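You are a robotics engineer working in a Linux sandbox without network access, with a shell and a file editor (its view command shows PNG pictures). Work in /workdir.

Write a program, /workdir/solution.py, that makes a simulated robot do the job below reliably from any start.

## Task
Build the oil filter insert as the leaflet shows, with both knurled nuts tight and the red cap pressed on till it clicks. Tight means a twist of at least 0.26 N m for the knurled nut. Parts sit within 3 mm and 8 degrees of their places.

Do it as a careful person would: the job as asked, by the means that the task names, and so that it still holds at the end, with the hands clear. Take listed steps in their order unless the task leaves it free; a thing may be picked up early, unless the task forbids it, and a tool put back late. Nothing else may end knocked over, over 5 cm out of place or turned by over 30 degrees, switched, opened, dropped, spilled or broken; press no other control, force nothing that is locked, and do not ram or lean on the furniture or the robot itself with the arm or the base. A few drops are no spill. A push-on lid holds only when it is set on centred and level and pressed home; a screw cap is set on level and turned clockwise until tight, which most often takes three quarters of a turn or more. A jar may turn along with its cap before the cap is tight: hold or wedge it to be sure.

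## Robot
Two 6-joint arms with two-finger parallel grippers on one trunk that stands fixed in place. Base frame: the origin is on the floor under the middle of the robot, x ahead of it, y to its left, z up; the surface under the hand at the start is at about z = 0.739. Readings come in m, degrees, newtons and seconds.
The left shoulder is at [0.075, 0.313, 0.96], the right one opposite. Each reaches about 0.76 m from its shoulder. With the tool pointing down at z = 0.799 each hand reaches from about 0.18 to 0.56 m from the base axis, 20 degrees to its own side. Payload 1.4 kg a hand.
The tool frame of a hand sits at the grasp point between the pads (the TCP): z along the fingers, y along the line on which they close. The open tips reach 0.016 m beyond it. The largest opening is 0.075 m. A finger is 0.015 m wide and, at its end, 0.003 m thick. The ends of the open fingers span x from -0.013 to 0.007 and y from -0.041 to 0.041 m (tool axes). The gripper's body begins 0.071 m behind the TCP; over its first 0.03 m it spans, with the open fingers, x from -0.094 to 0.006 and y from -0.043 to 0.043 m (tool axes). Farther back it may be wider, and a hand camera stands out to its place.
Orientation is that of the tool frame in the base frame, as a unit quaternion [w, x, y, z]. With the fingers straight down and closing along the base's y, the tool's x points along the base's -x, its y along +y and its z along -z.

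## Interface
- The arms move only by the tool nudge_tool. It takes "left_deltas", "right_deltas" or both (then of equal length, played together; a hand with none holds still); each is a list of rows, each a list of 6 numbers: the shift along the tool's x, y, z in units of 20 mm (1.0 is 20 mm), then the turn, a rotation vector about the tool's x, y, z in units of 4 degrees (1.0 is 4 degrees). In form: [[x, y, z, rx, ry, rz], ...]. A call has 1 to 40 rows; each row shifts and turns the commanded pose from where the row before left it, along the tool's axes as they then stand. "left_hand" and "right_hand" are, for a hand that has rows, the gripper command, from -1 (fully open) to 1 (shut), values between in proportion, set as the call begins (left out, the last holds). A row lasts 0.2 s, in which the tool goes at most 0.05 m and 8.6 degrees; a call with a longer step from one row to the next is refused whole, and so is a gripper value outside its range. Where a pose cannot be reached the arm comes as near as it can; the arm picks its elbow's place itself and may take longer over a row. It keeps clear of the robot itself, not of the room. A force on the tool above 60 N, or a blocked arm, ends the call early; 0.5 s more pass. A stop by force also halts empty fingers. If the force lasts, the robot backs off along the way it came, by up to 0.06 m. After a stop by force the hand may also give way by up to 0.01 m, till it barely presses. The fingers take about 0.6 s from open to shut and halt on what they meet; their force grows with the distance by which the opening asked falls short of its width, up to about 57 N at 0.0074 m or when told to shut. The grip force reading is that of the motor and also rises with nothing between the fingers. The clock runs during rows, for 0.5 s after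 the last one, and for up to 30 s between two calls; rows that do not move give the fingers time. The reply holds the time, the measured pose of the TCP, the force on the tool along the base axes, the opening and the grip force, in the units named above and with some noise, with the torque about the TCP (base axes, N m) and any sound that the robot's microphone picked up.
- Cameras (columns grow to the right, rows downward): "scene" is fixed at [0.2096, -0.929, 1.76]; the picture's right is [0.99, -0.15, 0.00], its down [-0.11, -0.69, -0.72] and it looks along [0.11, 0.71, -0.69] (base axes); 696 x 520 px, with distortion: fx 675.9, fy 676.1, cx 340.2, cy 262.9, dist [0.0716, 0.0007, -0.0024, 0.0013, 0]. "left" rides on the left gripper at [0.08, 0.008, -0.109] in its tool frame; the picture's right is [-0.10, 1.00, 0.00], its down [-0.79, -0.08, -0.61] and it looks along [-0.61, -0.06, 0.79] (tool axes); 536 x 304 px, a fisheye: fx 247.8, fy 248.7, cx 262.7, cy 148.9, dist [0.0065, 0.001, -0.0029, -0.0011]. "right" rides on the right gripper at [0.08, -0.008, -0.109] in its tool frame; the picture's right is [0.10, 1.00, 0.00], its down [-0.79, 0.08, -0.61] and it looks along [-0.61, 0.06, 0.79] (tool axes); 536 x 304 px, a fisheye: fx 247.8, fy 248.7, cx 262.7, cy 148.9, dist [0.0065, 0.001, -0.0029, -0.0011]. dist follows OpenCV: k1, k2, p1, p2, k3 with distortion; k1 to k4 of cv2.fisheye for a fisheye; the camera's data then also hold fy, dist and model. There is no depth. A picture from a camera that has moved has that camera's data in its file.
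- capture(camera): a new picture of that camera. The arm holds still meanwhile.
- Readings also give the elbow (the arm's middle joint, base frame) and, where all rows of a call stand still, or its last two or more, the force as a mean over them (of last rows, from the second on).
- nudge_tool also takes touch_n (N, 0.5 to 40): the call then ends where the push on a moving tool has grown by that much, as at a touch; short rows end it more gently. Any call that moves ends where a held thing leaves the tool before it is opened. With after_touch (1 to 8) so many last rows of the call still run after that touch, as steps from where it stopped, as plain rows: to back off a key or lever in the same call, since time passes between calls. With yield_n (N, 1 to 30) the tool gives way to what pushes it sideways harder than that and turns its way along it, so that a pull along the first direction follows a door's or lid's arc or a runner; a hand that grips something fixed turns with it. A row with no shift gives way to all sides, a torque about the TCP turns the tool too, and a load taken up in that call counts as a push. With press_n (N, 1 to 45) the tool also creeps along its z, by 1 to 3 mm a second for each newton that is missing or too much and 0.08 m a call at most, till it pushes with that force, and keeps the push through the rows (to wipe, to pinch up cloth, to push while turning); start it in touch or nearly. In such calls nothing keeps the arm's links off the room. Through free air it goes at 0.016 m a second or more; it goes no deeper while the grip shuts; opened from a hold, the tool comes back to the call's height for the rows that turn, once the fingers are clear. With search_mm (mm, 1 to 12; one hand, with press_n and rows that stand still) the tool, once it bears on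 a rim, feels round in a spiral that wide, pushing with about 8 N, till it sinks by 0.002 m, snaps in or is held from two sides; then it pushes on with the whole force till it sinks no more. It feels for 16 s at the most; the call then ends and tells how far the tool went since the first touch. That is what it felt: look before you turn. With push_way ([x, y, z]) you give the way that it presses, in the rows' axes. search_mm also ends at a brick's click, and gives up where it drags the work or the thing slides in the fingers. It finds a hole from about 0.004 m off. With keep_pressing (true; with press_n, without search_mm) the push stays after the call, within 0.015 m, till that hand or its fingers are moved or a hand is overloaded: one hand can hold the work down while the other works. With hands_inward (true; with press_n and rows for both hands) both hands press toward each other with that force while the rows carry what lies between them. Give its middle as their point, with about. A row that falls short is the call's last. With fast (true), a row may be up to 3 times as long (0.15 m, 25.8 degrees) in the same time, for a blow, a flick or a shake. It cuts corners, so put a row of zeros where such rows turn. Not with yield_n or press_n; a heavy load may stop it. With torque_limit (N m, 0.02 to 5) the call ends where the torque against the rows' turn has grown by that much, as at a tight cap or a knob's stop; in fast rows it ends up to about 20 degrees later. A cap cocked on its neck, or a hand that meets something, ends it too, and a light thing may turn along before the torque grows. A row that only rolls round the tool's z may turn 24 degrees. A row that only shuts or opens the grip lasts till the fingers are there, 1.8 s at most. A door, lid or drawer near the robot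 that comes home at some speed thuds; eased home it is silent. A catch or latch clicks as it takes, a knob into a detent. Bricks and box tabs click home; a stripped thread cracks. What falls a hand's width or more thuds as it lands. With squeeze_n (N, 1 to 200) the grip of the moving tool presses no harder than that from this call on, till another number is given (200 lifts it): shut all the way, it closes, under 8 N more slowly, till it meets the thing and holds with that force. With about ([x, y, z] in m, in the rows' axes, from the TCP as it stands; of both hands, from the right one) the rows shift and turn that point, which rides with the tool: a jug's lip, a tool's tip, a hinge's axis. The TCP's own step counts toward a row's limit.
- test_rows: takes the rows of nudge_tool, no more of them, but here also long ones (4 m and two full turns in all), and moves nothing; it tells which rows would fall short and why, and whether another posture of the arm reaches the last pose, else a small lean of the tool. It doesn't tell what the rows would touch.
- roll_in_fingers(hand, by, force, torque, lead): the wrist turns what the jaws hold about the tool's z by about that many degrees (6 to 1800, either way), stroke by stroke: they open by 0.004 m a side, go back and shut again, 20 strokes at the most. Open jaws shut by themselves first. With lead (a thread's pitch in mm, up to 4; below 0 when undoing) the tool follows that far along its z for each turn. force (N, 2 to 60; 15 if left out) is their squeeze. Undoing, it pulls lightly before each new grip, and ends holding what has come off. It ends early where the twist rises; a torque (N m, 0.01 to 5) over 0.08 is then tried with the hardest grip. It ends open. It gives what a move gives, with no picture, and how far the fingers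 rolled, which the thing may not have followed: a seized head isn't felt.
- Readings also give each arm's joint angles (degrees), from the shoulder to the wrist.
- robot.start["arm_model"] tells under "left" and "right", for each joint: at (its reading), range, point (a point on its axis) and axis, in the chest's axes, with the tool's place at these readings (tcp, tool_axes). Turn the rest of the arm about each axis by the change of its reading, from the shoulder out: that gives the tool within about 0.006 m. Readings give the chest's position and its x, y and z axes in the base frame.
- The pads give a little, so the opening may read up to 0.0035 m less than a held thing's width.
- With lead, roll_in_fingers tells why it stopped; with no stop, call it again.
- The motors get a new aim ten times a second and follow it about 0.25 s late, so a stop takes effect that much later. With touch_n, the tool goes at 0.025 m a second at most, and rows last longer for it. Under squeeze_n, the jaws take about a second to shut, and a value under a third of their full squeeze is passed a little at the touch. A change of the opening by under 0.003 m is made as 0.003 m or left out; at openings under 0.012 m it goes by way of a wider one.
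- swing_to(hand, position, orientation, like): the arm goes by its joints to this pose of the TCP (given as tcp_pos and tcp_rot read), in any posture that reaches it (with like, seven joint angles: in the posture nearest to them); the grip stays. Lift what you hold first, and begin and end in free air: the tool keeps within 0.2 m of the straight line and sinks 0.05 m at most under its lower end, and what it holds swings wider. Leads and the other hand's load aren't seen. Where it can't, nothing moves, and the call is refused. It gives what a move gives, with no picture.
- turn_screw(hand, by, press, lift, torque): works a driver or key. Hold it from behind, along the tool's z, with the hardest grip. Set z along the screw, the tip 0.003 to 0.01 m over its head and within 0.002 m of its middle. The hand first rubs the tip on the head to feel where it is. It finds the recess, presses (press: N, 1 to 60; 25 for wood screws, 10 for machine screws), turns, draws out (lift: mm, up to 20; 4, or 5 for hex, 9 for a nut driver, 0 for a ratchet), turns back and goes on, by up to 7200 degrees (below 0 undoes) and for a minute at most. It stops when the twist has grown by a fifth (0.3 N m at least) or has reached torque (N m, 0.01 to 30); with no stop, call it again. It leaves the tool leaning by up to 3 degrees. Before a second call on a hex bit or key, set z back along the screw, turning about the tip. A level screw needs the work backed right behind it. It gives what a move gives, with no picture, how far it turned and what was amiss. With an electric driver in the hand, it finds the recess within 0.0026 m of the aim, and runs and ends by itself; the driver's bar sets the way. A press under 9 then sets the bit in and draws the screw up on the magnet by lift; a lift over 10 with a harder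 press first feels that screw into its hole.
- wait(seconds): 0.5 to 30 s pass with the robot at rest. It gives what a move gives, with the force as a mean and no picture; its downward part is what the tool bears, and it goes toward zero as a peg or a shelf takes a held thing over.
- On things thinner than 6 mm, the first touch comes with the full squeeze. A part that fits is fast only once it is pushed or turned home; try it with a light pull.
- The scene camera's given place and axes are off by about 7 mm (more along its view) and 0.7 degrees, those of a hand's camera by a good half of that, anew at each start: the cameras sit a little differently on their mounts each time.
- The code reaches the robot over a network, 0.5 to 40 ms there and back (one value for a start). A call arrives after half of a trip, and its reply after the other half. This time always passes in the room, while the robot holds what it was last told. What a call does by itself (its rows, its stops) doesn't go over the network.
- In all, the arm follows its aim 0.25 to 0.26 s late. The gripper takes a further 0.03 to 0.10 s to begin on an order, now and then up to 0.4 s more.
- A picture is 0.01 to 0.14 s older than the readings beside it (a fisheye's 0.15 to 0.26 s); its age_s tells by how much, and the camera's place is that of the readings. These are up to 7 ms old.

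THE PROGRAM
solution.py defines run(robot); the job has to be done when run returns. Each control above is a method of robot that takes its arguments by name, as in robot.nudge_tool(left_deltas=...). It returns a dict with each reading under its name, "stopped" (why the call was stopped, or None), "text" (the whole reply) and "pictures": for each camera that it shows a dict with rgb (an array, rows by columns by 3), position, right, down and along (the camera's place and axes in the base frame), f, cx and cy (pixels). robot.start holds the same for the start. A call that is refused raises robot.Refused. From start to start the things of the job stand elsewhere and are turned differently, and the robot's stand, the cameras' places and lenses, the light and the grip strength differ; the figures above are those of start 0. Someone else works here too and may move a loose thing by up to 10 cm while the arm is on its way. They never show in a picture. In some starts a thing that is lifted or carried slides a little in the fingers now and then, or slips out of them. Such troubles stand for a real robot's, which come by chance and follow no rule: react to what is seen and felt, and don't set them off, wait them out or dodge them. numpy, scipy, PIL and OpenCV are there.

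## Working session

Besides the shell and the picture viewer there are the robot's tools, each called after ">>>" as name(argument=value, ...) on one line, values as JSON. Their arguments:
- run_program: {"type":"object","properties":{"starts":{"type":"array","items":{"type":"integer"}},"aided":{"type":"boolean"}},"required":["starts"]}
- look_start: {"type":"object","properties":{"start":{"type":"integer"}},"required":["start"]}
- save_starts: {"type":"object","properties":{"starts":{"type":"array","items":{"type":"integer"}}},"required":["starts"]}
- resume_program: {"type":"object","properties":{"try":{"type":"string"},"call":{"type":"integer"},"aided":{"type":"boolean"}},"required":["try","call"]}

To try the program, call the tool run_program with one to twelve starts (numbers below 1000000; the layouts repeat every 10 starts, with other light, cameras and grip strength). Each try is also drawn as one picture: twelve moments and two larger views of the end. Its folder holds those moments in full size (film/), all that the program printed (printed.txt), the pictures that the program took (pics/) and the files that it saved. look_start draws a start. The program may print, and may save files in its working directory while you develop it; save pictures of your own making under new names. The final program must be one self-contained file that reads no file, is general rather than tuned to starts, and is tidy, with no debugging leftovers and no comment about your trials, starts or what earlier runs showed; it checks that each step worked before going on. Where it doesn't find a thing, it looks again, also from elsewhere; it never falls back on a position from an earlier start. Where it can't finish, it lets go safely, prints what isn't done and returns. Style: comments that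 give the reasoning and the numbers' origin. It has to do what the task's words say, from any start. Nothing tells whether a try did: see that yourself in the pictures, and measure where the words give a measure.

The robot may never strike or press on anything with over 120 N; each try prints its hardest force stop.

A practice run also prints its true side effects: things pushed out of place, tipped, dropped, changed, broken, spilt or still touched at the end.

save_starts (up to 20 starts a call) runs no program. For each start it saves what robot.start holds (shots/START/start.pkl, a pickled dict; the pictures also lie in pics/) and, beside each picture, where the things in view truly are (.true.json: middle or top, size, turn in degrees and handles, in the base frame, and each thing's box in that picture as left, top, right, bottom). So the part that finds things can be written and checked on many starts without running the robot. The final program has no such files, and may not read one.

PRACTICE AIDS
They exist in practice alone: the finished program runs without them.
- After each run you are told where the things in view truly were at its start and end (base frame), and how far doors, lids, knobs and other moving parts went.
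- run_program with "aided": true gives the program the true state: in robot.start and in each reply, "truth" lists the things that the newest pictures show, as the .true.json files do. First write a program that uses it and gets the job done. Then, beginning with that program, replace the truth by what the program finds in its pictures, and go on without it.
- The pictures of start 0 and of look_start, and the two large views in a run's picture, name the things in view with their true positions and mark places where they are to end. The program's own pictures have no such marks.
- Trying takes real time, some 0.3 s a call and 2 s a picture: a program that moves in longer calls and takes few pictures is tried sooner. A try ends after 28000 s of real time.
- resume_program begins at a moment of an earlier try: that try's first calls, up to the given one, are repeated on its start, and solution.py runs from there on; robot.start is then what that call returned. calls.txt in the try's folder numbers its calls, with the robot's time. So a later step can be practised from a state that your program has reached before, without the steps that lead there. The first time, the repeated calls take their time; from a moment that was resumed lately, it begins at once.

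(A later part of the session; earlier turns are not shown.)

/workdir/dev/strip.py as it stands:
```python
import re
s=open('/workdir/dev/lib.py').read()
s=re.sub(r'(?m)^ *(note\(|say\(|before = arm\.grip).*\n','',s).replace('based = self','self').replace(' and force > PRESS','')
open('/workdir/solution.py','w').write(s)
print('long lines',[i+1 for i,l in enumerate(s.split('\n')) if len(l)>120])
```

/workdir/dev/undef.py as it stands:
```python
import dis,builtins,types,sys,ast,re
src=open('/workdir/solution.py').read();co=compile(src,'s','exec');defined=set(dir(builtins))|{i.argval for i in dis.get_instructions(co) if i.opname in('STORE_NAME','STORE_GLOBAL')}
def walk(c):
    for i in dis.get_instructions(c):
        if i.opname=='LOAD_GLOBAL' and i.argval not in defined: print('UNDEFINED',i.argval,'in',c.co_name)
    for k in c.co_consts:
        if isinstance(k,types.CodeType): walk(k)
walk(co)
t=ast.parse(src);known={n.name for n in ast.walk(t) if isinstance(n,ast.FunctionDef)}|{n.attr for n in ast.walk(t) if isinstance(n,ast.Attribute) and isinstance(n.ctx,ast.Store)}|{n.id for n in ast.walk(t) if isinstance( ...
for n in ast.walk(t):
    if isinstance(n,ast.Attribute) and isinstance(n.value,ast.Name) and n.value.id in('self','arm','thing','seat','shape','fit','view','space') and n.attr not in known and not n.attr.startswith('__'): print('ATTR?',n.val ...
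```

```bash
cd /workdir; ls; wc -l src/*.py; cat dev/build.sh
```

```text
__pycache__
dev
pics
runs
shots
solution.py
src
start0
tmp
   179 src/a_basics.py
   277 src/b_vision.py
   210 src/c_parts.py
    49 src/d_hand.py
   118 src/e_model.py
   209 src/f_arm.py
   118 src/g_space.py
   101 src/h_a_search.py
   412 src/h_bench.py
    82 src/i_plan.py
   246 src/j_job.py
   167 src/k_job.py
  2168 total
#!/bin/bash
# usage: build.sh [dev main]
cd /workdir; cat src/*.py > dev/lib.py; cp dev/lib.py solution.py
if [ -n "$1" ]; then cat dev/common.py dev/$1 >> solution.py; else python3 dev/strip.py; fi
python3 -m py_compile solution.py && wc -l solution.py
python3 dev/undef.py
```

```bash
cd /workdir; cat src/k_job.py; cat dev/main_i.py
```

```text
# ---------------------------------------------------------------- the job

class Job(Handling):
    ATTEMPTS = 8  # at one seat, before giving up
    # A free nut reads 0.05 N m, and readings scatter by 0.1: FIRM is safely past the 0.26 asked
    # for. Pads that creep before that have to show ENOUGH, which is less than they gave in motion.
    FIRM, ENOUGH = 0.44, 0.29

    def __init__(self, robot):
        super().__init__(robot)
        self.fast = []  # nuts that are tight, and the cap once it has clicked

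    def to_do(self):
        return [seat for seat in self.seats
                if seat not in self.things or seat.shape in (NUT, CAP) and seat not in self.fast]

    def build(self):
        self.get_ready()
        self.look_around()
        attempts, in_doubt = collections.Counter(), False
        while self.to_do() or in_doubt:
            seat = (self.to_do() or self.seats[-1:])[0]
            # The plate covers all that went before, so that is looked over first.
            in_doubt |= seat.shape is PLATE and not attempts[seat]
            attempts[seat] += 1
            if attempts[seat] > 2 * self.ATTEMPTS:
                raise Trouble(f"too many attempts at the {seat.shape.name}")
            try:
                if in_doubt:
                    self.free_hands()
                    self.look_around(seat.shape)
                    in_doubt = False
                else:
                    self.work_on(seat)
            except Trouble as trouble:
                print(f"Looking again, since {trouble}.")
                say(' TROUBLE', self.arms[0].robot.n, trouble)
                in_doubt = True

    def work_on(self, seat):
        if seat.shape is NUT and seat in self.things:
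            return self.tighten(seat)
        if seat in self.things:
            _, arm, index, _ = self.plan([seat], seat)
            self.grasp(arm, seat, index)
            return self.click_on(arm)
        arm = self.fetch(seat)
        # A hand that leans far gives way at the wrist and cannot press; it takes the cap anew.
        if seat.shape is CAP and arm.held is seat and lean_of(arm.tool) > 138 * DEG:
            return self.click_on(arm)
        self.let_go(arm)

    def fetch(self, seat):
        """Sets a part in the seat, or down on its way there; returns the arm, which still holds it."""
        loose = [thing for thing in self.things if thing.shape is seat.shape and thing not in self.seats]
        if not loose:
            raise Trouble(f"no loose {seat.shape.name} is to be seen")
        in_the_way = [thing for thing in loose if norm(thing.middle[:2]) < BASE.radius]
        thing, arm, index, place = self.plan(in_the_way or loose, seat)
        say(arm.robot.n, seat.shape.name[:5], arm.name[0], '%.0f/%.0f' % (LEANS[index[1]] / DEG, seat.shape.holds[index[0]] * 1e3), '' if place is seat else 'STOPOVER', end='')
        self.fast = [other for other in self.fast if other is not seat]
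        self.grasp(arm, thing, index)
        arm.bear(WEIGHTS[thing.shape])
        self.lift(arm, thing, 4 * MM)
        for listener in self.arms:
            listener.heard = ""
        self.put(arm, place)
        return arm

    def strokes(self, nut):
        """The arm that turns the nut best, its grasp, and the headings at which a stroke starts and ends."""
        order, options = np.argsort(-wrap(SPINS)), []
        for arm in self.arms:
            cost = rate_grasps(Space(arm, self.posts(arm)), nut, NARROW + MM)[0]
            for lean, grasp, row in zip(LEANS, grasp_poses(NUT)[0, :, 0], cost):
                for fits, run in itertools.groupby(order, lambda k: row[k] < 0.7):
                    run = wrap(SPINS[list(run)])
                    half = min(np.ptp(run) / 2, 66 * DEG)
                    if fits and half > 10 * DEG:
                        options.append((half - 0.6 * abs(lean), arm, grasp, run.mean() + half, run.mean() - half))
        if not options:
            raise Trouble("no hand can turn the nut")
        return max(options, key=lambda option: option[0])[1:]

    def tighten(self, seat):
        """Runs a nut down by its six turns, stroke by stroke: the leaning hand swings round the rod."""
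        nut = Thing(NUT, upright([*seat.place[:2], PLATE_TOP + MM]))
        arm, grasp, first, last = self.strokes(nut)
        at = lambda heading: upright(nut.place, heading) @ grasp
        arc = lambda a, b, step: at(np.linspace(a, b, int(abs(a - b) / step) + 2)[1:])
        heading = lambda T: yaw_of(T @ inv(grasp))
        opening = 2 * (NUT.radius + NARROW + MM)
        self.stand_aside(self.other(arm))
        self.go_near(arm, at(first), opening)
        arm.approach(at(first), (14, 5))
        say(arm.robot.n, 'stroke', arm.name, round(180 - lean_of(grasp) / DEG), round(first / DEG), round(last / DEG), end='')
        turns, peaks = 0, []  # peaks are the twists reached since the nut last ran freely
        # Joint friction alone can pass 0.2 N m, so before the last turn it takes more to count.
        while turns < 9 and len(peaks) < 8 and sum(peak > self.FIRM for peak in peaks) < 1 + (turns < 5.5):
            arm.rest(4, opening=0)
            if abs(arm.width - 2 * NUT.radius) > 4 * MM:
                raise Trouble("the fingers missed the nut")
            step, limit = (3 * DEG, 0.2) if turns > 5.5 or peaks else (6 * DEG, 0.4)
            stopped = arm.trace(arc(first, last, step), torque_limit=limit)
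            reached = heading(arm.tool)
            turns += max(first - reached, 10 * DEG) / (2 * np.pi)
            peaks = peaks if first - reached < 45 * DEG else []
            # The faster the turn, the more twist creeping pads pass on.
            onward = np.arange(reached, last, -(2 + len(peaks) / 2) * DEG)[1:9]
            if stopped and len(onward):
                say('\n  turns %.2f' % turns, arm.robot.n, end='')
                peaks = [peak for peak in peaks + [self.twist(arm, at(onward))] if peak > 0.2]
            arm.rest(3, opening=opening)
            arm.trace(arc(heading(arm.target), first, 6 * DEG))
            arm.droop = (arm.droop + arm.meant - arm.q) / 2
        self.withdraw(arm)
        if max(peaks, default=0) < self.ENOUGH:
            raise Trouble("the nut does not get tight")
        seat.T = upright([*seat.place[:2], PLATE_TOP])
        self.fast.append(seat)

    def twist(self, arm, poses):
        """Turns on through the poses till the twist is firm; returns the most that two readings in a row gave."""
        readings, most = [0], 0
        for T in poses:
            arm.trace([T])
            readings.append(arm.reply[arm.name + "_ft_torque"][2])
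            say(' %.2f' % readings[-1], NUTYAW(arm), end='')
            most = max(most, np.mean(readings[-2:]))
            if most > self.FIRM or readings[-1] > 0.6 or (len(readings) > 4 and most < 0.15):
                break
        arm.glide(arm.tool)
        return most

    def click_on(self, arm):
        """Presses the held cap on, harder each time till it clicks, and lets it go. The fingers keep
        it level. The same push frees a shaft that sticks in the plate."""
        cap, give = arm.held, 2 * MM  # of pads and links, under the 6 N that keep the cap down in between
        arm.bear(-6, 2)
        for force in (22, 36, 48, 48):  # a push fit takes up to 38 N, and the links' give costs a tenth
            arm.push(force)
            self.raise_top(arm.carried[2, 3] + give - cap.place[2])
            note(str(force), offset(arm.carried, pose(CAP_LEVEL * EZ)), arm.heard)
            arm.glide(shifted(cap.T, -give * EZ) @ inv(arm.grip))
            if any("snap" in listener.heard for listener in self.arms) and cap.place[2] < CAP_LEVEL + 4 * MM and force > PRESS:
                self.raise_top(CAP_LEVEL - cap.place[2])
                self.fast.append(cap)
                return self.let_go(arm)
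        raise Trouble("the cap did not click")


def run(robot):
    job = Job(robot)
    try:
        job.build()
    except Trouble as trouble:
        print(f"Giving up: {trouble}.")
    try:
        job.free_hands()
        for arm in job.arms:
            job.stand_aside(arm)
    except Trouble as trouble:
        print(f"The hands are not clear: {trouble}.")
    left = [seat.shape.name + (" (set on, but not fast)" if seat in job.things else "") for seat in job.to_do()]
    print("Not done: " + ", ".join(left) + "." if left else "The oil filter insert is built.")
# drop experiment
import os
RNG=np.random.default_rng(int.from_bytes(os.urandom(4),'little'))
P={BUSH:.5,SHAFT:.35,CANDLE:.15,TUBE:.25,PLATE:.3,NUT:.35,GEAR:.35,CAP:.7};FUSE=[None];TRIED=[];FAILS=collections.Counter()
@hook(Job,'tighten')
def _(old,b,seat): pass
@hook(Job,'work_on')
def _(old,b,seat):
    FUSE[0]=RNG.uniform(0,.9) if seat not in TRIED and RNG.random()<P[seat.shape] else None
    TRIED.append(seat)
    try: old(b,seat)
    except Trouble as e:
        FAILS[seat]+=3 if 'no loose' in str(e) or 'no hand' in str(e) else 1
        if FAILS[seat]<4: raise
        say(' GIVEUP',b.arms[0].robot.n,e);print('GIVEUP',seat.shape.name,e)
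        if seat.shape not in(CANDLE,NUT,TUBE) or sum(v>3 for v in FAILS.values())>2: raise KeyboardInterrupt
        b.seats.remove(seat);KIT[seat.shape]-=1
        raise
@hook(Arm,'send')
def _(old,a,postures,opening=None,**o):
    if a.held and FUSE[0] is not None and sys._getframe(2).f_code.co_name=='follow':
        k=int(FUSE[0]*(len(postures)-3))+1;FUSE[0]=None
        old(a,postures[:k]);say(' DROP',a.robot.n,(a.carried[:3,3]*1e3).round(),end='')
        old(a,postures[k:k+3],opening=min(a.width+12*MM,OPEN));old(a,[a.aim]*5,opening=0)
        say(' STILL HELD',end='');postures=postures[k+3:] or [a.aim]
    return old(a,postures,opening,**o)
```

```bash
cd /workdir; cat src/a_basics.py src/b_vision.py
```

```text
"""Builds the oil filter insert: bush, shaft, 8 candles, 2 tubes, top plate, 2 nuts, gear, cap.

The arms' readings are several degrees off, so each arm first calibrates itself on the drilled
base, which is bolted to the bench. All later work is done in the base's frame, here "the world":
origin on the bench under the middle of the base, y along the line of the two tie rods, z up.
Parts are found and measured by laying their known outlines on the edges in the pictures.
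The base is too far off for a hand that points straight down, so every grasp leans; a small
planner chooses the hand, its lean and its heading for reach and clearance.
Lengths are in metres and angles in radians, unless a name or a comment says otherwise.
"""
import collections
import contextlib
import functools
import itertools

import cv2
import numpy as np
from scipy.ndimage import gaussian_filter1d, maximum_filter
from scipy.spatial import ConvexHull
from scipy.spatial.distance import cdist
from scipy.spatial.transform import Rotation

MM = 1e-3
DEG = np.pi / 180
EX, EY, EZ = np.eye(3)
norm = np.linalg.norm


class Trouble(Exception):
    """A step did not work out."""


# ---------------------------------------------------------------- geometry
# A pose is a 4 x 4 matrix; most helpers also take stacks of them.

def unit(v):
    return v / (norm(v, axis=-1, keepdims=True) + 1e-12)


def turn(axis, angle):
    """Rotation matrices about coordinate axis 0, 1 or 2."""
    angle = np.asarray(angle, float)
    i, j = (axis + 1) % 3, (axis + 2) % 3
    R = np.zeros(angle.shape + (3, 3))
    R[..., axis, axis] = 1
    R[..., i, i] = R[..., j, j] = np.cos(angle)
    R[..., j, i] = np.sin(angle)
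    R[..., i, j] = -np.sin(angle)
    return R


def rot_exp(v):
    return cv2.Rodrigues(np.array(v, float))[0]


def rot_log(R):
    return Rotation.from_matrix(R).as_rotvec()


def pose(p=(0, 0, 0), R=np.eye(3)):
    p, R = np.asarray(p, float), np.asarray(R, float)
    T = np.zeros(np.broadcast_shapes(p.shape[:-1], R.shape[:-2]) + (4, 4))
    T[..., :3, :3], T[..., :3, 3], T[..., 3, 3] = R, p, 1
    return T


def inv(T):
    R = np.swapaxes(T[..., :3, :3], -1, -2)
    return pose(-(R @ T[..., :3, 3:])[..., 0], R)


def apply(T, P):
    """Points P (n x 3) carried by each pose of T."""
    return np.asarray(P, float) @ np.swapaxes(T[..., :3, :3], -1, -2) + T[..., None, :3, 3]


def point(T, p):
    return T[..., :3, :3] @ np.asarray(p, float) + T[..., :3, 3]


def shifted(T, d):
    return pose(T[..., :3, 3] + d, T[..., :3, :3])


def moved(T, d):
    """T shifted by d[:3] and turned about its own origin by the rotation vector d[3:]."""
    return pose(T[:3, 3] + d[:3], rot_exp(d[3:]) @ T[:3, :3])


def offset(A, B):
    """The d for which moved(B, d) is A."""
    return np.r_[A[:3, 3] - B[:3, 3], rot_log(A[:3, :3] @ B[:3, :3].T)]


def upright(p, yaw=0.0):
    return pose(p, turn(2, yaw))


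def yaw_of(T):
    return np.arctan2(T[..., 1, 0], T[..., 0, 0])


def lean_of(T):
    return np.arccos(np.clip(T[..., 2, 2], -1, 1))


def wrap(angle, period=2 * np.pi):
    return (angle + period / 2) % period - period / 2


def ring(radius, count, z=0.0, phase=0.0):
    a = phase + np.arange(count) * 2 * np.pi / count
    return np.c_[radius * np.cos(a), radius * np.sin(a), np.full(count, z)]


def grid(*axes):
    return np.stack(np.meshgrid(*axes, indexing="ij"), -1).reshape(-1, len(axes))


def attitude(heading, lean):
    """Tool axes with a level closing line and the fingers leaning from down toward heading."""
    return turn(2, heading) @ turn(1, np.pi - np.asarray(lean))


# ---------------------------------------------------------------- arm kinematics
# Link lengths and joint ranges are those of robot.start["arm_model"], with the right arm's
# signs. Poses here are relative to the point where the first axis meets the shoulder's level.

SHOULDER, UPPER_ARM, WRIST = 0.02, 0.264, 0.074
FOREARM, TOOL = np.array([-0.06, 0, 0.245]), np.array([0.044, 0, 0.1663])
JOINT_LOW = np.array([-148, -88, 2, -88, 2, -118]) * DEG
JOINT_HIGH = np.array([148, 118, 175, 88, 178, 118]) * DEG


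def chain(q):
    """The tool's pose, and a point on each joint's axis and its direction."""
    R1 = turn(2, q[..., 0])
    R2 = R1 @ turn(1, q[..., 1])
    R3 = R2 @ turn(1, q[..., 2])
    R4 = R3 @ turn(1, q[..., 3])
    R = R4 @ turn(0, q[..., 4] - np.pi / 2) @ turn(2, q[..., 5])
    shoulder = R1[..., 0] * SHOULDER
    elbow = shoulder + R2[..., 2] * UPPER_ARM
    wrist = elbow + R3 @ FOREARM
    hub = wrist + R4[..., 2] * WRIST
    points = np.stack([0 * hub, shoulder, elbow, wrist, hub, hub], -2)
    axes = np.stack([R1[..., 2], R1[..., 1], R1[..., 1], R1[..., 1], R4[..., 0], R[..., 2]], -2)
    return pose(hub + R @ TOOL, R), points, axes


def joints_for(T):
    """Joint angles with the elbow up; a pose out of reach gives a straight elbow."""
    hub = T[..., :3, 3] - T[..., :3, :3] @ TOOL
    q1 = np.arctan2(hub[..., 1], hub[..., 0])
    M = turn(2, -q1) @ T[..., :3, :3]
    pitch = np.arctan2(M[..., 0, 2], M[..., 2, 2]) % (2 * np.pi)
    q5 = np.arccos(np.clip(M[..., 1, 2], -1, 1))
    N = turn(0, np.pi / 2 - q5) @ turn(1, -pitch) @ M
    x = np.hypot(hub[..., 0], hub[..., 1]) - SHOULDER - WRIST * np.sin(pitch)
    z = hub[..., 2] - WRIST * np.cos(pitch)
    a, b = UPPER_ARM, norm(FOREARM)
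    bend = np.arccos(np.clip((x * x + z * z - a * a - b * b) / (2 * a * b), -1, 1))
    q2 = np.arctan2(x, z) - np.arctan2(b * np.sin(bend), a + b * np.cos(bend))
    q3 = bend + np.arctan2(-FOREARM[0], FOREARM[2])
    return np.stack([q1, q2, q3, pitch - q2 - q3, q5, np.arctan2(N[..., 1, 0], N[..., 0, 0])], -1)


def motion_per_joint(points, axes, at):
    """6 x 6: shift of the point at, and turn, for a unit turn of each joint."""
    return np.c_[np.cross(axes, at - points), axes].T


def sag_levers(q):
    """For the three pitch joints: how far out from each the weight behind it hangs."""
    T, points, axes = chain(q)
    weight = points[..., 4, :] + 0.06 * T[..., :3, 2]
    levers = np.cross(axes[..., 1:4, :], weight[..., None, :] - points[..., 1:4, :])
    return -levers[..., 2]


# ---------------------------------------------------------------- pictures

def sample(image, uv):
    """Bilinear reading of an image at any array of pixel positions."""
    flat = uv.reshape(-1, 2).astype(np.float32)
    rows = np.zeros((-(-max(len(flat), 1) // 512) * 512, 2), np.float32)
    rows[:len(flat)] = flat
    out = cv2.remap(image, rows.reshape(-1, 512, 2), None, cv2.INTER_LINEAR,
                    borderMode=cv2.BORDER_REPLICATE)
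    return out.reshape((-1,) + image.shape[2:])[:len(flat)].reshape(uv.shape[:-1] + image.shape[2:])


def given_pose(picture):
    U, _, V = np.linalg.svd(np.array([picture["right"], picture["down"], picture["along"]]).T)
    return pose(picture["position"], U @ V)


class View:
    """A picture with its camera's pose T, and the convex pieces of the hand that block it."""

    def __init__(self, picture, T, blockers=()):
        self.picture, self.T, self.blockers = picture, T, blockers
        self.focus = np.array([picture["f"], picture["fy"]])
        self.middle = np.array([picture["cx"], picture["cy"]])
        self.dist = np.array(picture["dist"])
        self.size = np.array(picture["rgb"].shape[1::-1])
        self.novel = None  # in a search: 0 for the pixels on the edges of what is known, else 1

    @property
    @functools.lru_cache(6)
    def light(self):
        """Blur spreads light, not grey values: only in linear light does an edge stay in place."""
        return cv2.LUT(np.asarray(self.picture["rgb"], np.uint8), np.float32(np.linspace(0, 1, 256) ** 2.2))

    @property
    def eye(self):
        return self.T[:3, 3]

    def pixels(self, P):
        """Where points show, by the fisheye model of OpenCV."""
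        X = (P - self.eye) @ self.T[:3, :3]
        r = np.hypot(X[..., 0], X[..., 1]) + 1e-12
        t = np.arctan2(r, X[..., 2])
        s, k = np.minimum(t * t, 2.0), self.dist
        xy = X[..., :2] * (t * (1 + s * (k[0] + s * (k[1] + s * (k[2] + s * k[3])))) / r)[..., None]
        return xy * self.focus + self.middle

    def pixel_rates(self, P):
        """Pixels of the points, and how they move per metre (n x 2 x 3)."""
        uv = self.pixels(P)
        return uv, np.stack([(self.pixels(P + 1e-5 * e) - uv) * 1e5 for e in np.eye(3)], -1)

    def framed(self, uv, border=2.0):
        inside = ((uv > border) & (uv < self.size - 1 - border)).all(-1)
        return inside & (norm(uv - self.size / 2, axis=-1) < self.size[0] / 2 - border)  # black corners

    @functools.lru_cache(6)
    def slopes(self):
        """Relative change of each colour per pixel, across and down."""
        soft = cv2.GaussianBlur(self.light, (0, 0), 0.8)
        level = cv2.GaussianBlur(self.light, (0, 0), 1.5) + DARKNESS
        return [cv2.Sobel(soft, -1, *d, scale=1 / 8) / level for d in ((1, 0), (0, 1))]

    def sees(self, P, columns=()):
        """Which points are in the picture and not behind the hand or one of the columns."""
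        seen = self.framed(self.pixels(P))
        P = P[seen]
        way = self.eye - P
        free = ~pierces(P, way, np.reshape(columns, (-1, 8))).any(1)
        for planes in self.blockers:
            planes = planes @ inv(self.T)
            start, rate = planes[:, :3] @ P.T + planes[:, 3:], planes[:, :3] @ way.T
            cut = -start / np.where(abs(rate) < 1e-9, 1e-9, rate)
            enter = np.where(rate <= -1e-9, cut, 0).max(0, initial=0)
            free &= enter >= np.where(rate > -1e-9, cut, 1).min(0, initial=1)
        seen[seen] = free
        return seen


DARKNESS = 0.012  # linear light below which a picture is mostly grain


def pierces(P, way, columns):
    """Whether the stretch from P to P + way runs through each column (foot, axis, height, radius)."""
    foot, axis, height, radius = columns[:, :3], columns[:, 3:6], columns[:, 6], columns[:, 7]
    z, dz = P @ axis.T - (foot * axis).sum(1), way @ axis.T
    dz = np.where(abs(dz) < 1e-9, 1e-9, dz)
    a = (way * way).sum(1, keepdims=True) - dz * dz + 1e-12
    b = (P * way).sum(1, keepdims=True) - way @ foot.T - z * dz
    square = b * b - a * (cdist(P, foot, "sqeuclidean") - z * z - radius ** 2)
    root = np.sqrt(np.maximum(square, 0))
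    enter = np.maximum(np.maximum((-b - root) / a, np.minimum(-z / dz, (height - z) / dz)), 0)
    leave = np.minimum(np.minimum((-b + root) / a, np.maximum(-z / dz, (height - z) / dz)), 1)
    return (square > 0) & (enter < leave)


# An outline is an array with a row for each point on an edge: its place (3), the edge's
# direction (3), the direction out of the thing (3), and whether it is brighter outside (1),
# darker (-1) or may be either (0).

def circle_edge(radius, z, centre=(0, 0), brighter=0, pitch=2 * MM):
    out = ring(1.0, int(np.clip(2 * np.pi * radius / pitch, 12, 90)))
    return np.c_[out * radius + [*centre, z], np.cross(EZ, out), out, np.full(len(out), brighter)]


def line_edge(a, b, out, brighter=0, pitch=2.5 * MM):
    a, b = np.asarray(a, float), np.asarray(b, float)
    count = int(np.clip(norm(b - a) / pitch, 2, 30))
    t = (np.arange(count)[:, None] + 0.5) / count
    return np.c_[a + t * (b - a), np.tile(np.r_[unit(b - a), out, brighter], (count, 1))]


def box_edge(half, z, brighter=0, pitch=2.5 * MM):
    corners = np.array([[1, 1, 0], [-1, 1, 0], [-1, -1, 0], [1, -1, 0], [1, 1, 0]]) * [*half, 0] + z * EZ
    return np.vstack([line_edge(a, b, np.cross(unit(b - a), EZ), brighter, pitch)
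                      for a, b in zip(corners, corners[1:])])


def carried(T, outline):
    R = T[:3, :3].T
    return np.c_[apply(T, outline[:, :3]), outline[:, 3:6] @ R, outline[:, 6:9] @ R, outline[:, 9]]


def carry_columns(T, columns):
    return np.c_[apply(T, columns[:, :3]), columns[:, 3:6] @ T[:3, :3].T, columns[:, 6:]]


def across(view, outline):
    """Pixels of an outline, its outward normals in the picture, and the pixels' rates."""
    uv, rates = view.pixel_rates(outline[:, :3])
    along = unit((rates @ outline[:, 3:6, None])[..., 0])
    normal = np.c_[-along[:, 1], along[:, 0]]
    outward = ((rates @ outline[:, 6:9, None])[..., 0] * normal).sum(1)
    return uv, normal * np.where(outward < 0, -1, 1)[:, None], rates


def find_edges(view, outline, window):
    """How many pixels outside of each outline point the picture's edge lies, how surely (0 to 1),
    and how many pixels the point moves that way per metre."""
    uv, normal, rates = across(view, outline)
    steps = np.arange(-window - 3, window + 3.01, 0.5)
    line = uv[:, None] + normal[:, None] * steps[:, None]
    beside = (normal[:, ::-1] * [1, -1])[:, None] * 0.8
    profile = sample(view.light, np.array([line - beside, line, line + beside])).mean(0)
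    level = profile.mean(1, keepdims=True)
    level = (level + level.mean(2, keepdims=True)) / 2 + DARKNESS
    slope = 2 * gaussian_filter1d(profile / level, 1.5, axis=1, order=1)
    size = np.sqrt((slope ** 2).mean(2))
    peak = (size[:, 1:-1] > size[:, :-2]) & (size[:, 1:-1] >= size[:, 2:])
    peak &= (slope.mean(2)[:, 1:-1] * outline[:, 9:] >= 0) & (abs(steps[1:-1]) <= window)
    # A step of a tenth in brightness gives 0.04 a pixel, which is just above grain and wood figure.
    sure = size[:, 1:-1] ** 2 / (size[:, 1:-1] ** 2 + 0.05 ** 2) * peak
    best = (sure * size[:, 1:-1] ** 0.5 * np.exp(-(steps[1:-1] / window) ** 2)).argmax(1)
    row = np.arange(len(uv))
    a, b, c = (size[row, best + k] for k in range(3))
    found = steps[best + 1] + 0.25 * np.clip((a - c) / np.minimum(a - 2 * b + c, -1e-9), -2, 2)
    return found, sure[row, best], (normal[:, :, None] * rates).sum(1)


def edge_strength(view, uv, normal, brighter):
    """0 to 1: how clear an edge with this normal the picture has at each pixel position."""
    gx, gy = (sample(s, uv) for s in view.slopes())
    nx, ny = normal[..., :1].astype(np.float32), normal[..., 1:].astype(np.float32)
    slope, cross = gx * nx + gy * ny, gy * nx - gx * ny
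    size = np.maximum((slope ** 2 - 2 * cross ** 2).mean(-1), 0)
    return size / (size + 0.07 ** 2) * (slope.mean(-1) * brighter >= 0) * view.framed(uv)


def best_pose(views, outline_of, T, poses):
    """The one of the poses, all near T, at which the outline meets the most edges, and their share."""
    total, count = np.zeros(len(poses)), 0
    for view in views:
        outline = outline_of(view, T)
        outline = outline[::len(outline) // 120 + 1]
        if len(outline):
            _, normal, _ = across(view, outline)
            uv = view.pixels(apply(poses @ inv(T), outline[:, :3]))
            total += edge_strength(view, uv, normal, outline[:, 9]).sum(1)
            count += len(outline)
    return poses[total.argmax()] if count else T, total.max() / max(count, 1)


class Fit:
    """Lays an outline on the edges in the views, starting at the pose start.

    outline_of(view, T) gives the visible outline; prior is the inverse covariance (6 x 6) of the
    pose about expected. Afterwards T is the pose, support the share of the outline that has an
    edge within a pixel, and H and g are the normal equations of the pictures alone at T.
    """
    PIXEL = 0.45  # neighbouring points err together, so this is about twice their scatter

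    def __init__(self, views, outline_of, expected, prior, start=None, windows=(5, 3, 2, 1.5, 1.5)):
        self.T = expected if start is None else start
        self.H, self.g, self.support, self.count = np.zeros((6, 6)), np.zeros(6), 0.0, 0
        for window in windows:
            rows = []
            for view in views:
                outline = outline_of(view, self.T)
                if len(outline):
                    found, sure, rate = find_edges(view, outline, window)
                    rows.append(np.c_[found, sure, rate, np.cross(outline[:, :3] - self.T[:3, 3], rate)])
            if not rows:
                return
            rows = np.vstack(rows)
            found, sure, J = rows[:, 0], rows[:, 1], rows[:, 2:]
            pull, step = prior @ offset(expected, self.T), np.zeros(6)
            for scale in np.linspace(0.8, 0.4, 5) * window:
                weight = sure / (1 + ((found - J @ step) / scale) ** 2) ** 2 / self.PIXEL ** 2
                self.H = J.T @ (J * weight[:, None])
                step = np.linalg.solve(self.H + prior, J.T @ (weight * found) + pull)
            self.T = moved(self.T, step)
            left = found - J @ step
            self.g = J.T @ (weight * left)
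            self.count, self.support = len(left), float((sure * (abs(left) < 1)).mean())


def belief(shift, tilt, R=np.eye(3)):
    """Inverse covariance of a pose from its spreads along and about the axes R."""
    P = np.zeros((6, 6))
    P[:3, :3] = R / np.broadcast_to(shift, 3) ** 2 @ R.T
    P[3:, 3:] = R / np.broadcast_to(tilt, 3) ** 2 @ R.T
    return P


class Chart:
    """The views laid flat on the level plane at height z and averaged.

    Only what lies at that height falls on the same spot in all of them. An edge is kept as a
    complex number with twice its normal's angle, so that it adds up whichever side is brighter.
    """
    STEP, BLOCK = 1.25 * MM, 4  # a pixel covers 1.4 mm of the bench from 0.35 m

    def __init__(self, views, low, high, z, columns=()):
        axes = [np.arange(a, b, self.STEP * self.BLOCK) for a, b in zip(low, high)]
        self.corner = np.array(low) - self.STEP * (self.BLOCK - 1) / 2
        spots = grid(*axes, [z])
        fine = lambda a: cv2.resize(a.reshape(*map(len, axes), -1).astype(np.float32), None,
                                    fx=self.BLOCK, fy=self.BLOCK)
        self.edges, self.colour, total = 0j, 0.0, 0.5  # a spot that only one view shows counts for less
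        for view in views:
            way = view.eye - spots
            weight = fine(view.sees(spots, columns) * np.clip(way[:, 2] * 0.4 ** 3 / norm(way, axis=1) ** 4, 0, 2))
            flat = np.log(cv2.GaussianBlur(sample(view.light, fine(view.pixels(spots))), (0, 0), 0.6) + DARKNESS)
            slope = (cv2.Scharr(flat, -1, 0, 1) + 1j * cv2.Scharr(flat, -1, 1, 0)) / 32
            edge = (slope * slope).mean(2)
            self.edges += weight * edge / (abs(edge) + 0.08 ** 2)
            self.colour += weight[..., None] * flat
            total += weight
        self.edges /= total
        self.colour /= total[..., None]

    def mean_at(self, field, points, weights=1.0):
        """For each cell, the weighted mean of a field at these points about it."""
        cells = np.round(points[:, :2] / self.STEP).astype(int)
        reach = abs(cells).max()
        stencil = np.zeros((2 * reach + 1, 2 * reach + 1), np.float32)
        np.add.at(stencil, tuple(reach + cells.T), weights / len(cells))
        return cv2.filter2D(np.float32(field), -1, stencil, borderType=cv2.BORDER_CONSTANT)

    def edges_met(self, outline):
        normals = (outline[:, 6] + 1j * outline[:, 7]) ** 2
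        return sum(self.mean_at(part(self.edges), outline, part(normals)) for part in (np.real, np.imag))

    def painted(self, spots, hue):
        return self.mean_at(np.clip(self.colour @ hue, 0, 1), spots)

    def peaks(self, score_of, yaws, count, apart):
        """The upright poses that score best; score_of(T) scores all cells for the turn T."""
        best, best_yaw = np.zeros((2, *self.edges.shape))
        for yaw in yaws:
            score = score_of(upright((0, 0, 0), yaw))
            best_yaw[score > best] = yaw
            best = np.maximum(best, score)
        cells = np.argwhere(best == maximum_filter(best, 2 * int(apart / self.STEP) + 1))
        cells = cells[np.argsort(-best[tuple(cells.T)])[:count]]
        return [upright([*(self.corner + cell * self.STEP), 0], best_yaw[tuple(cell)]) for cell in cells]
```

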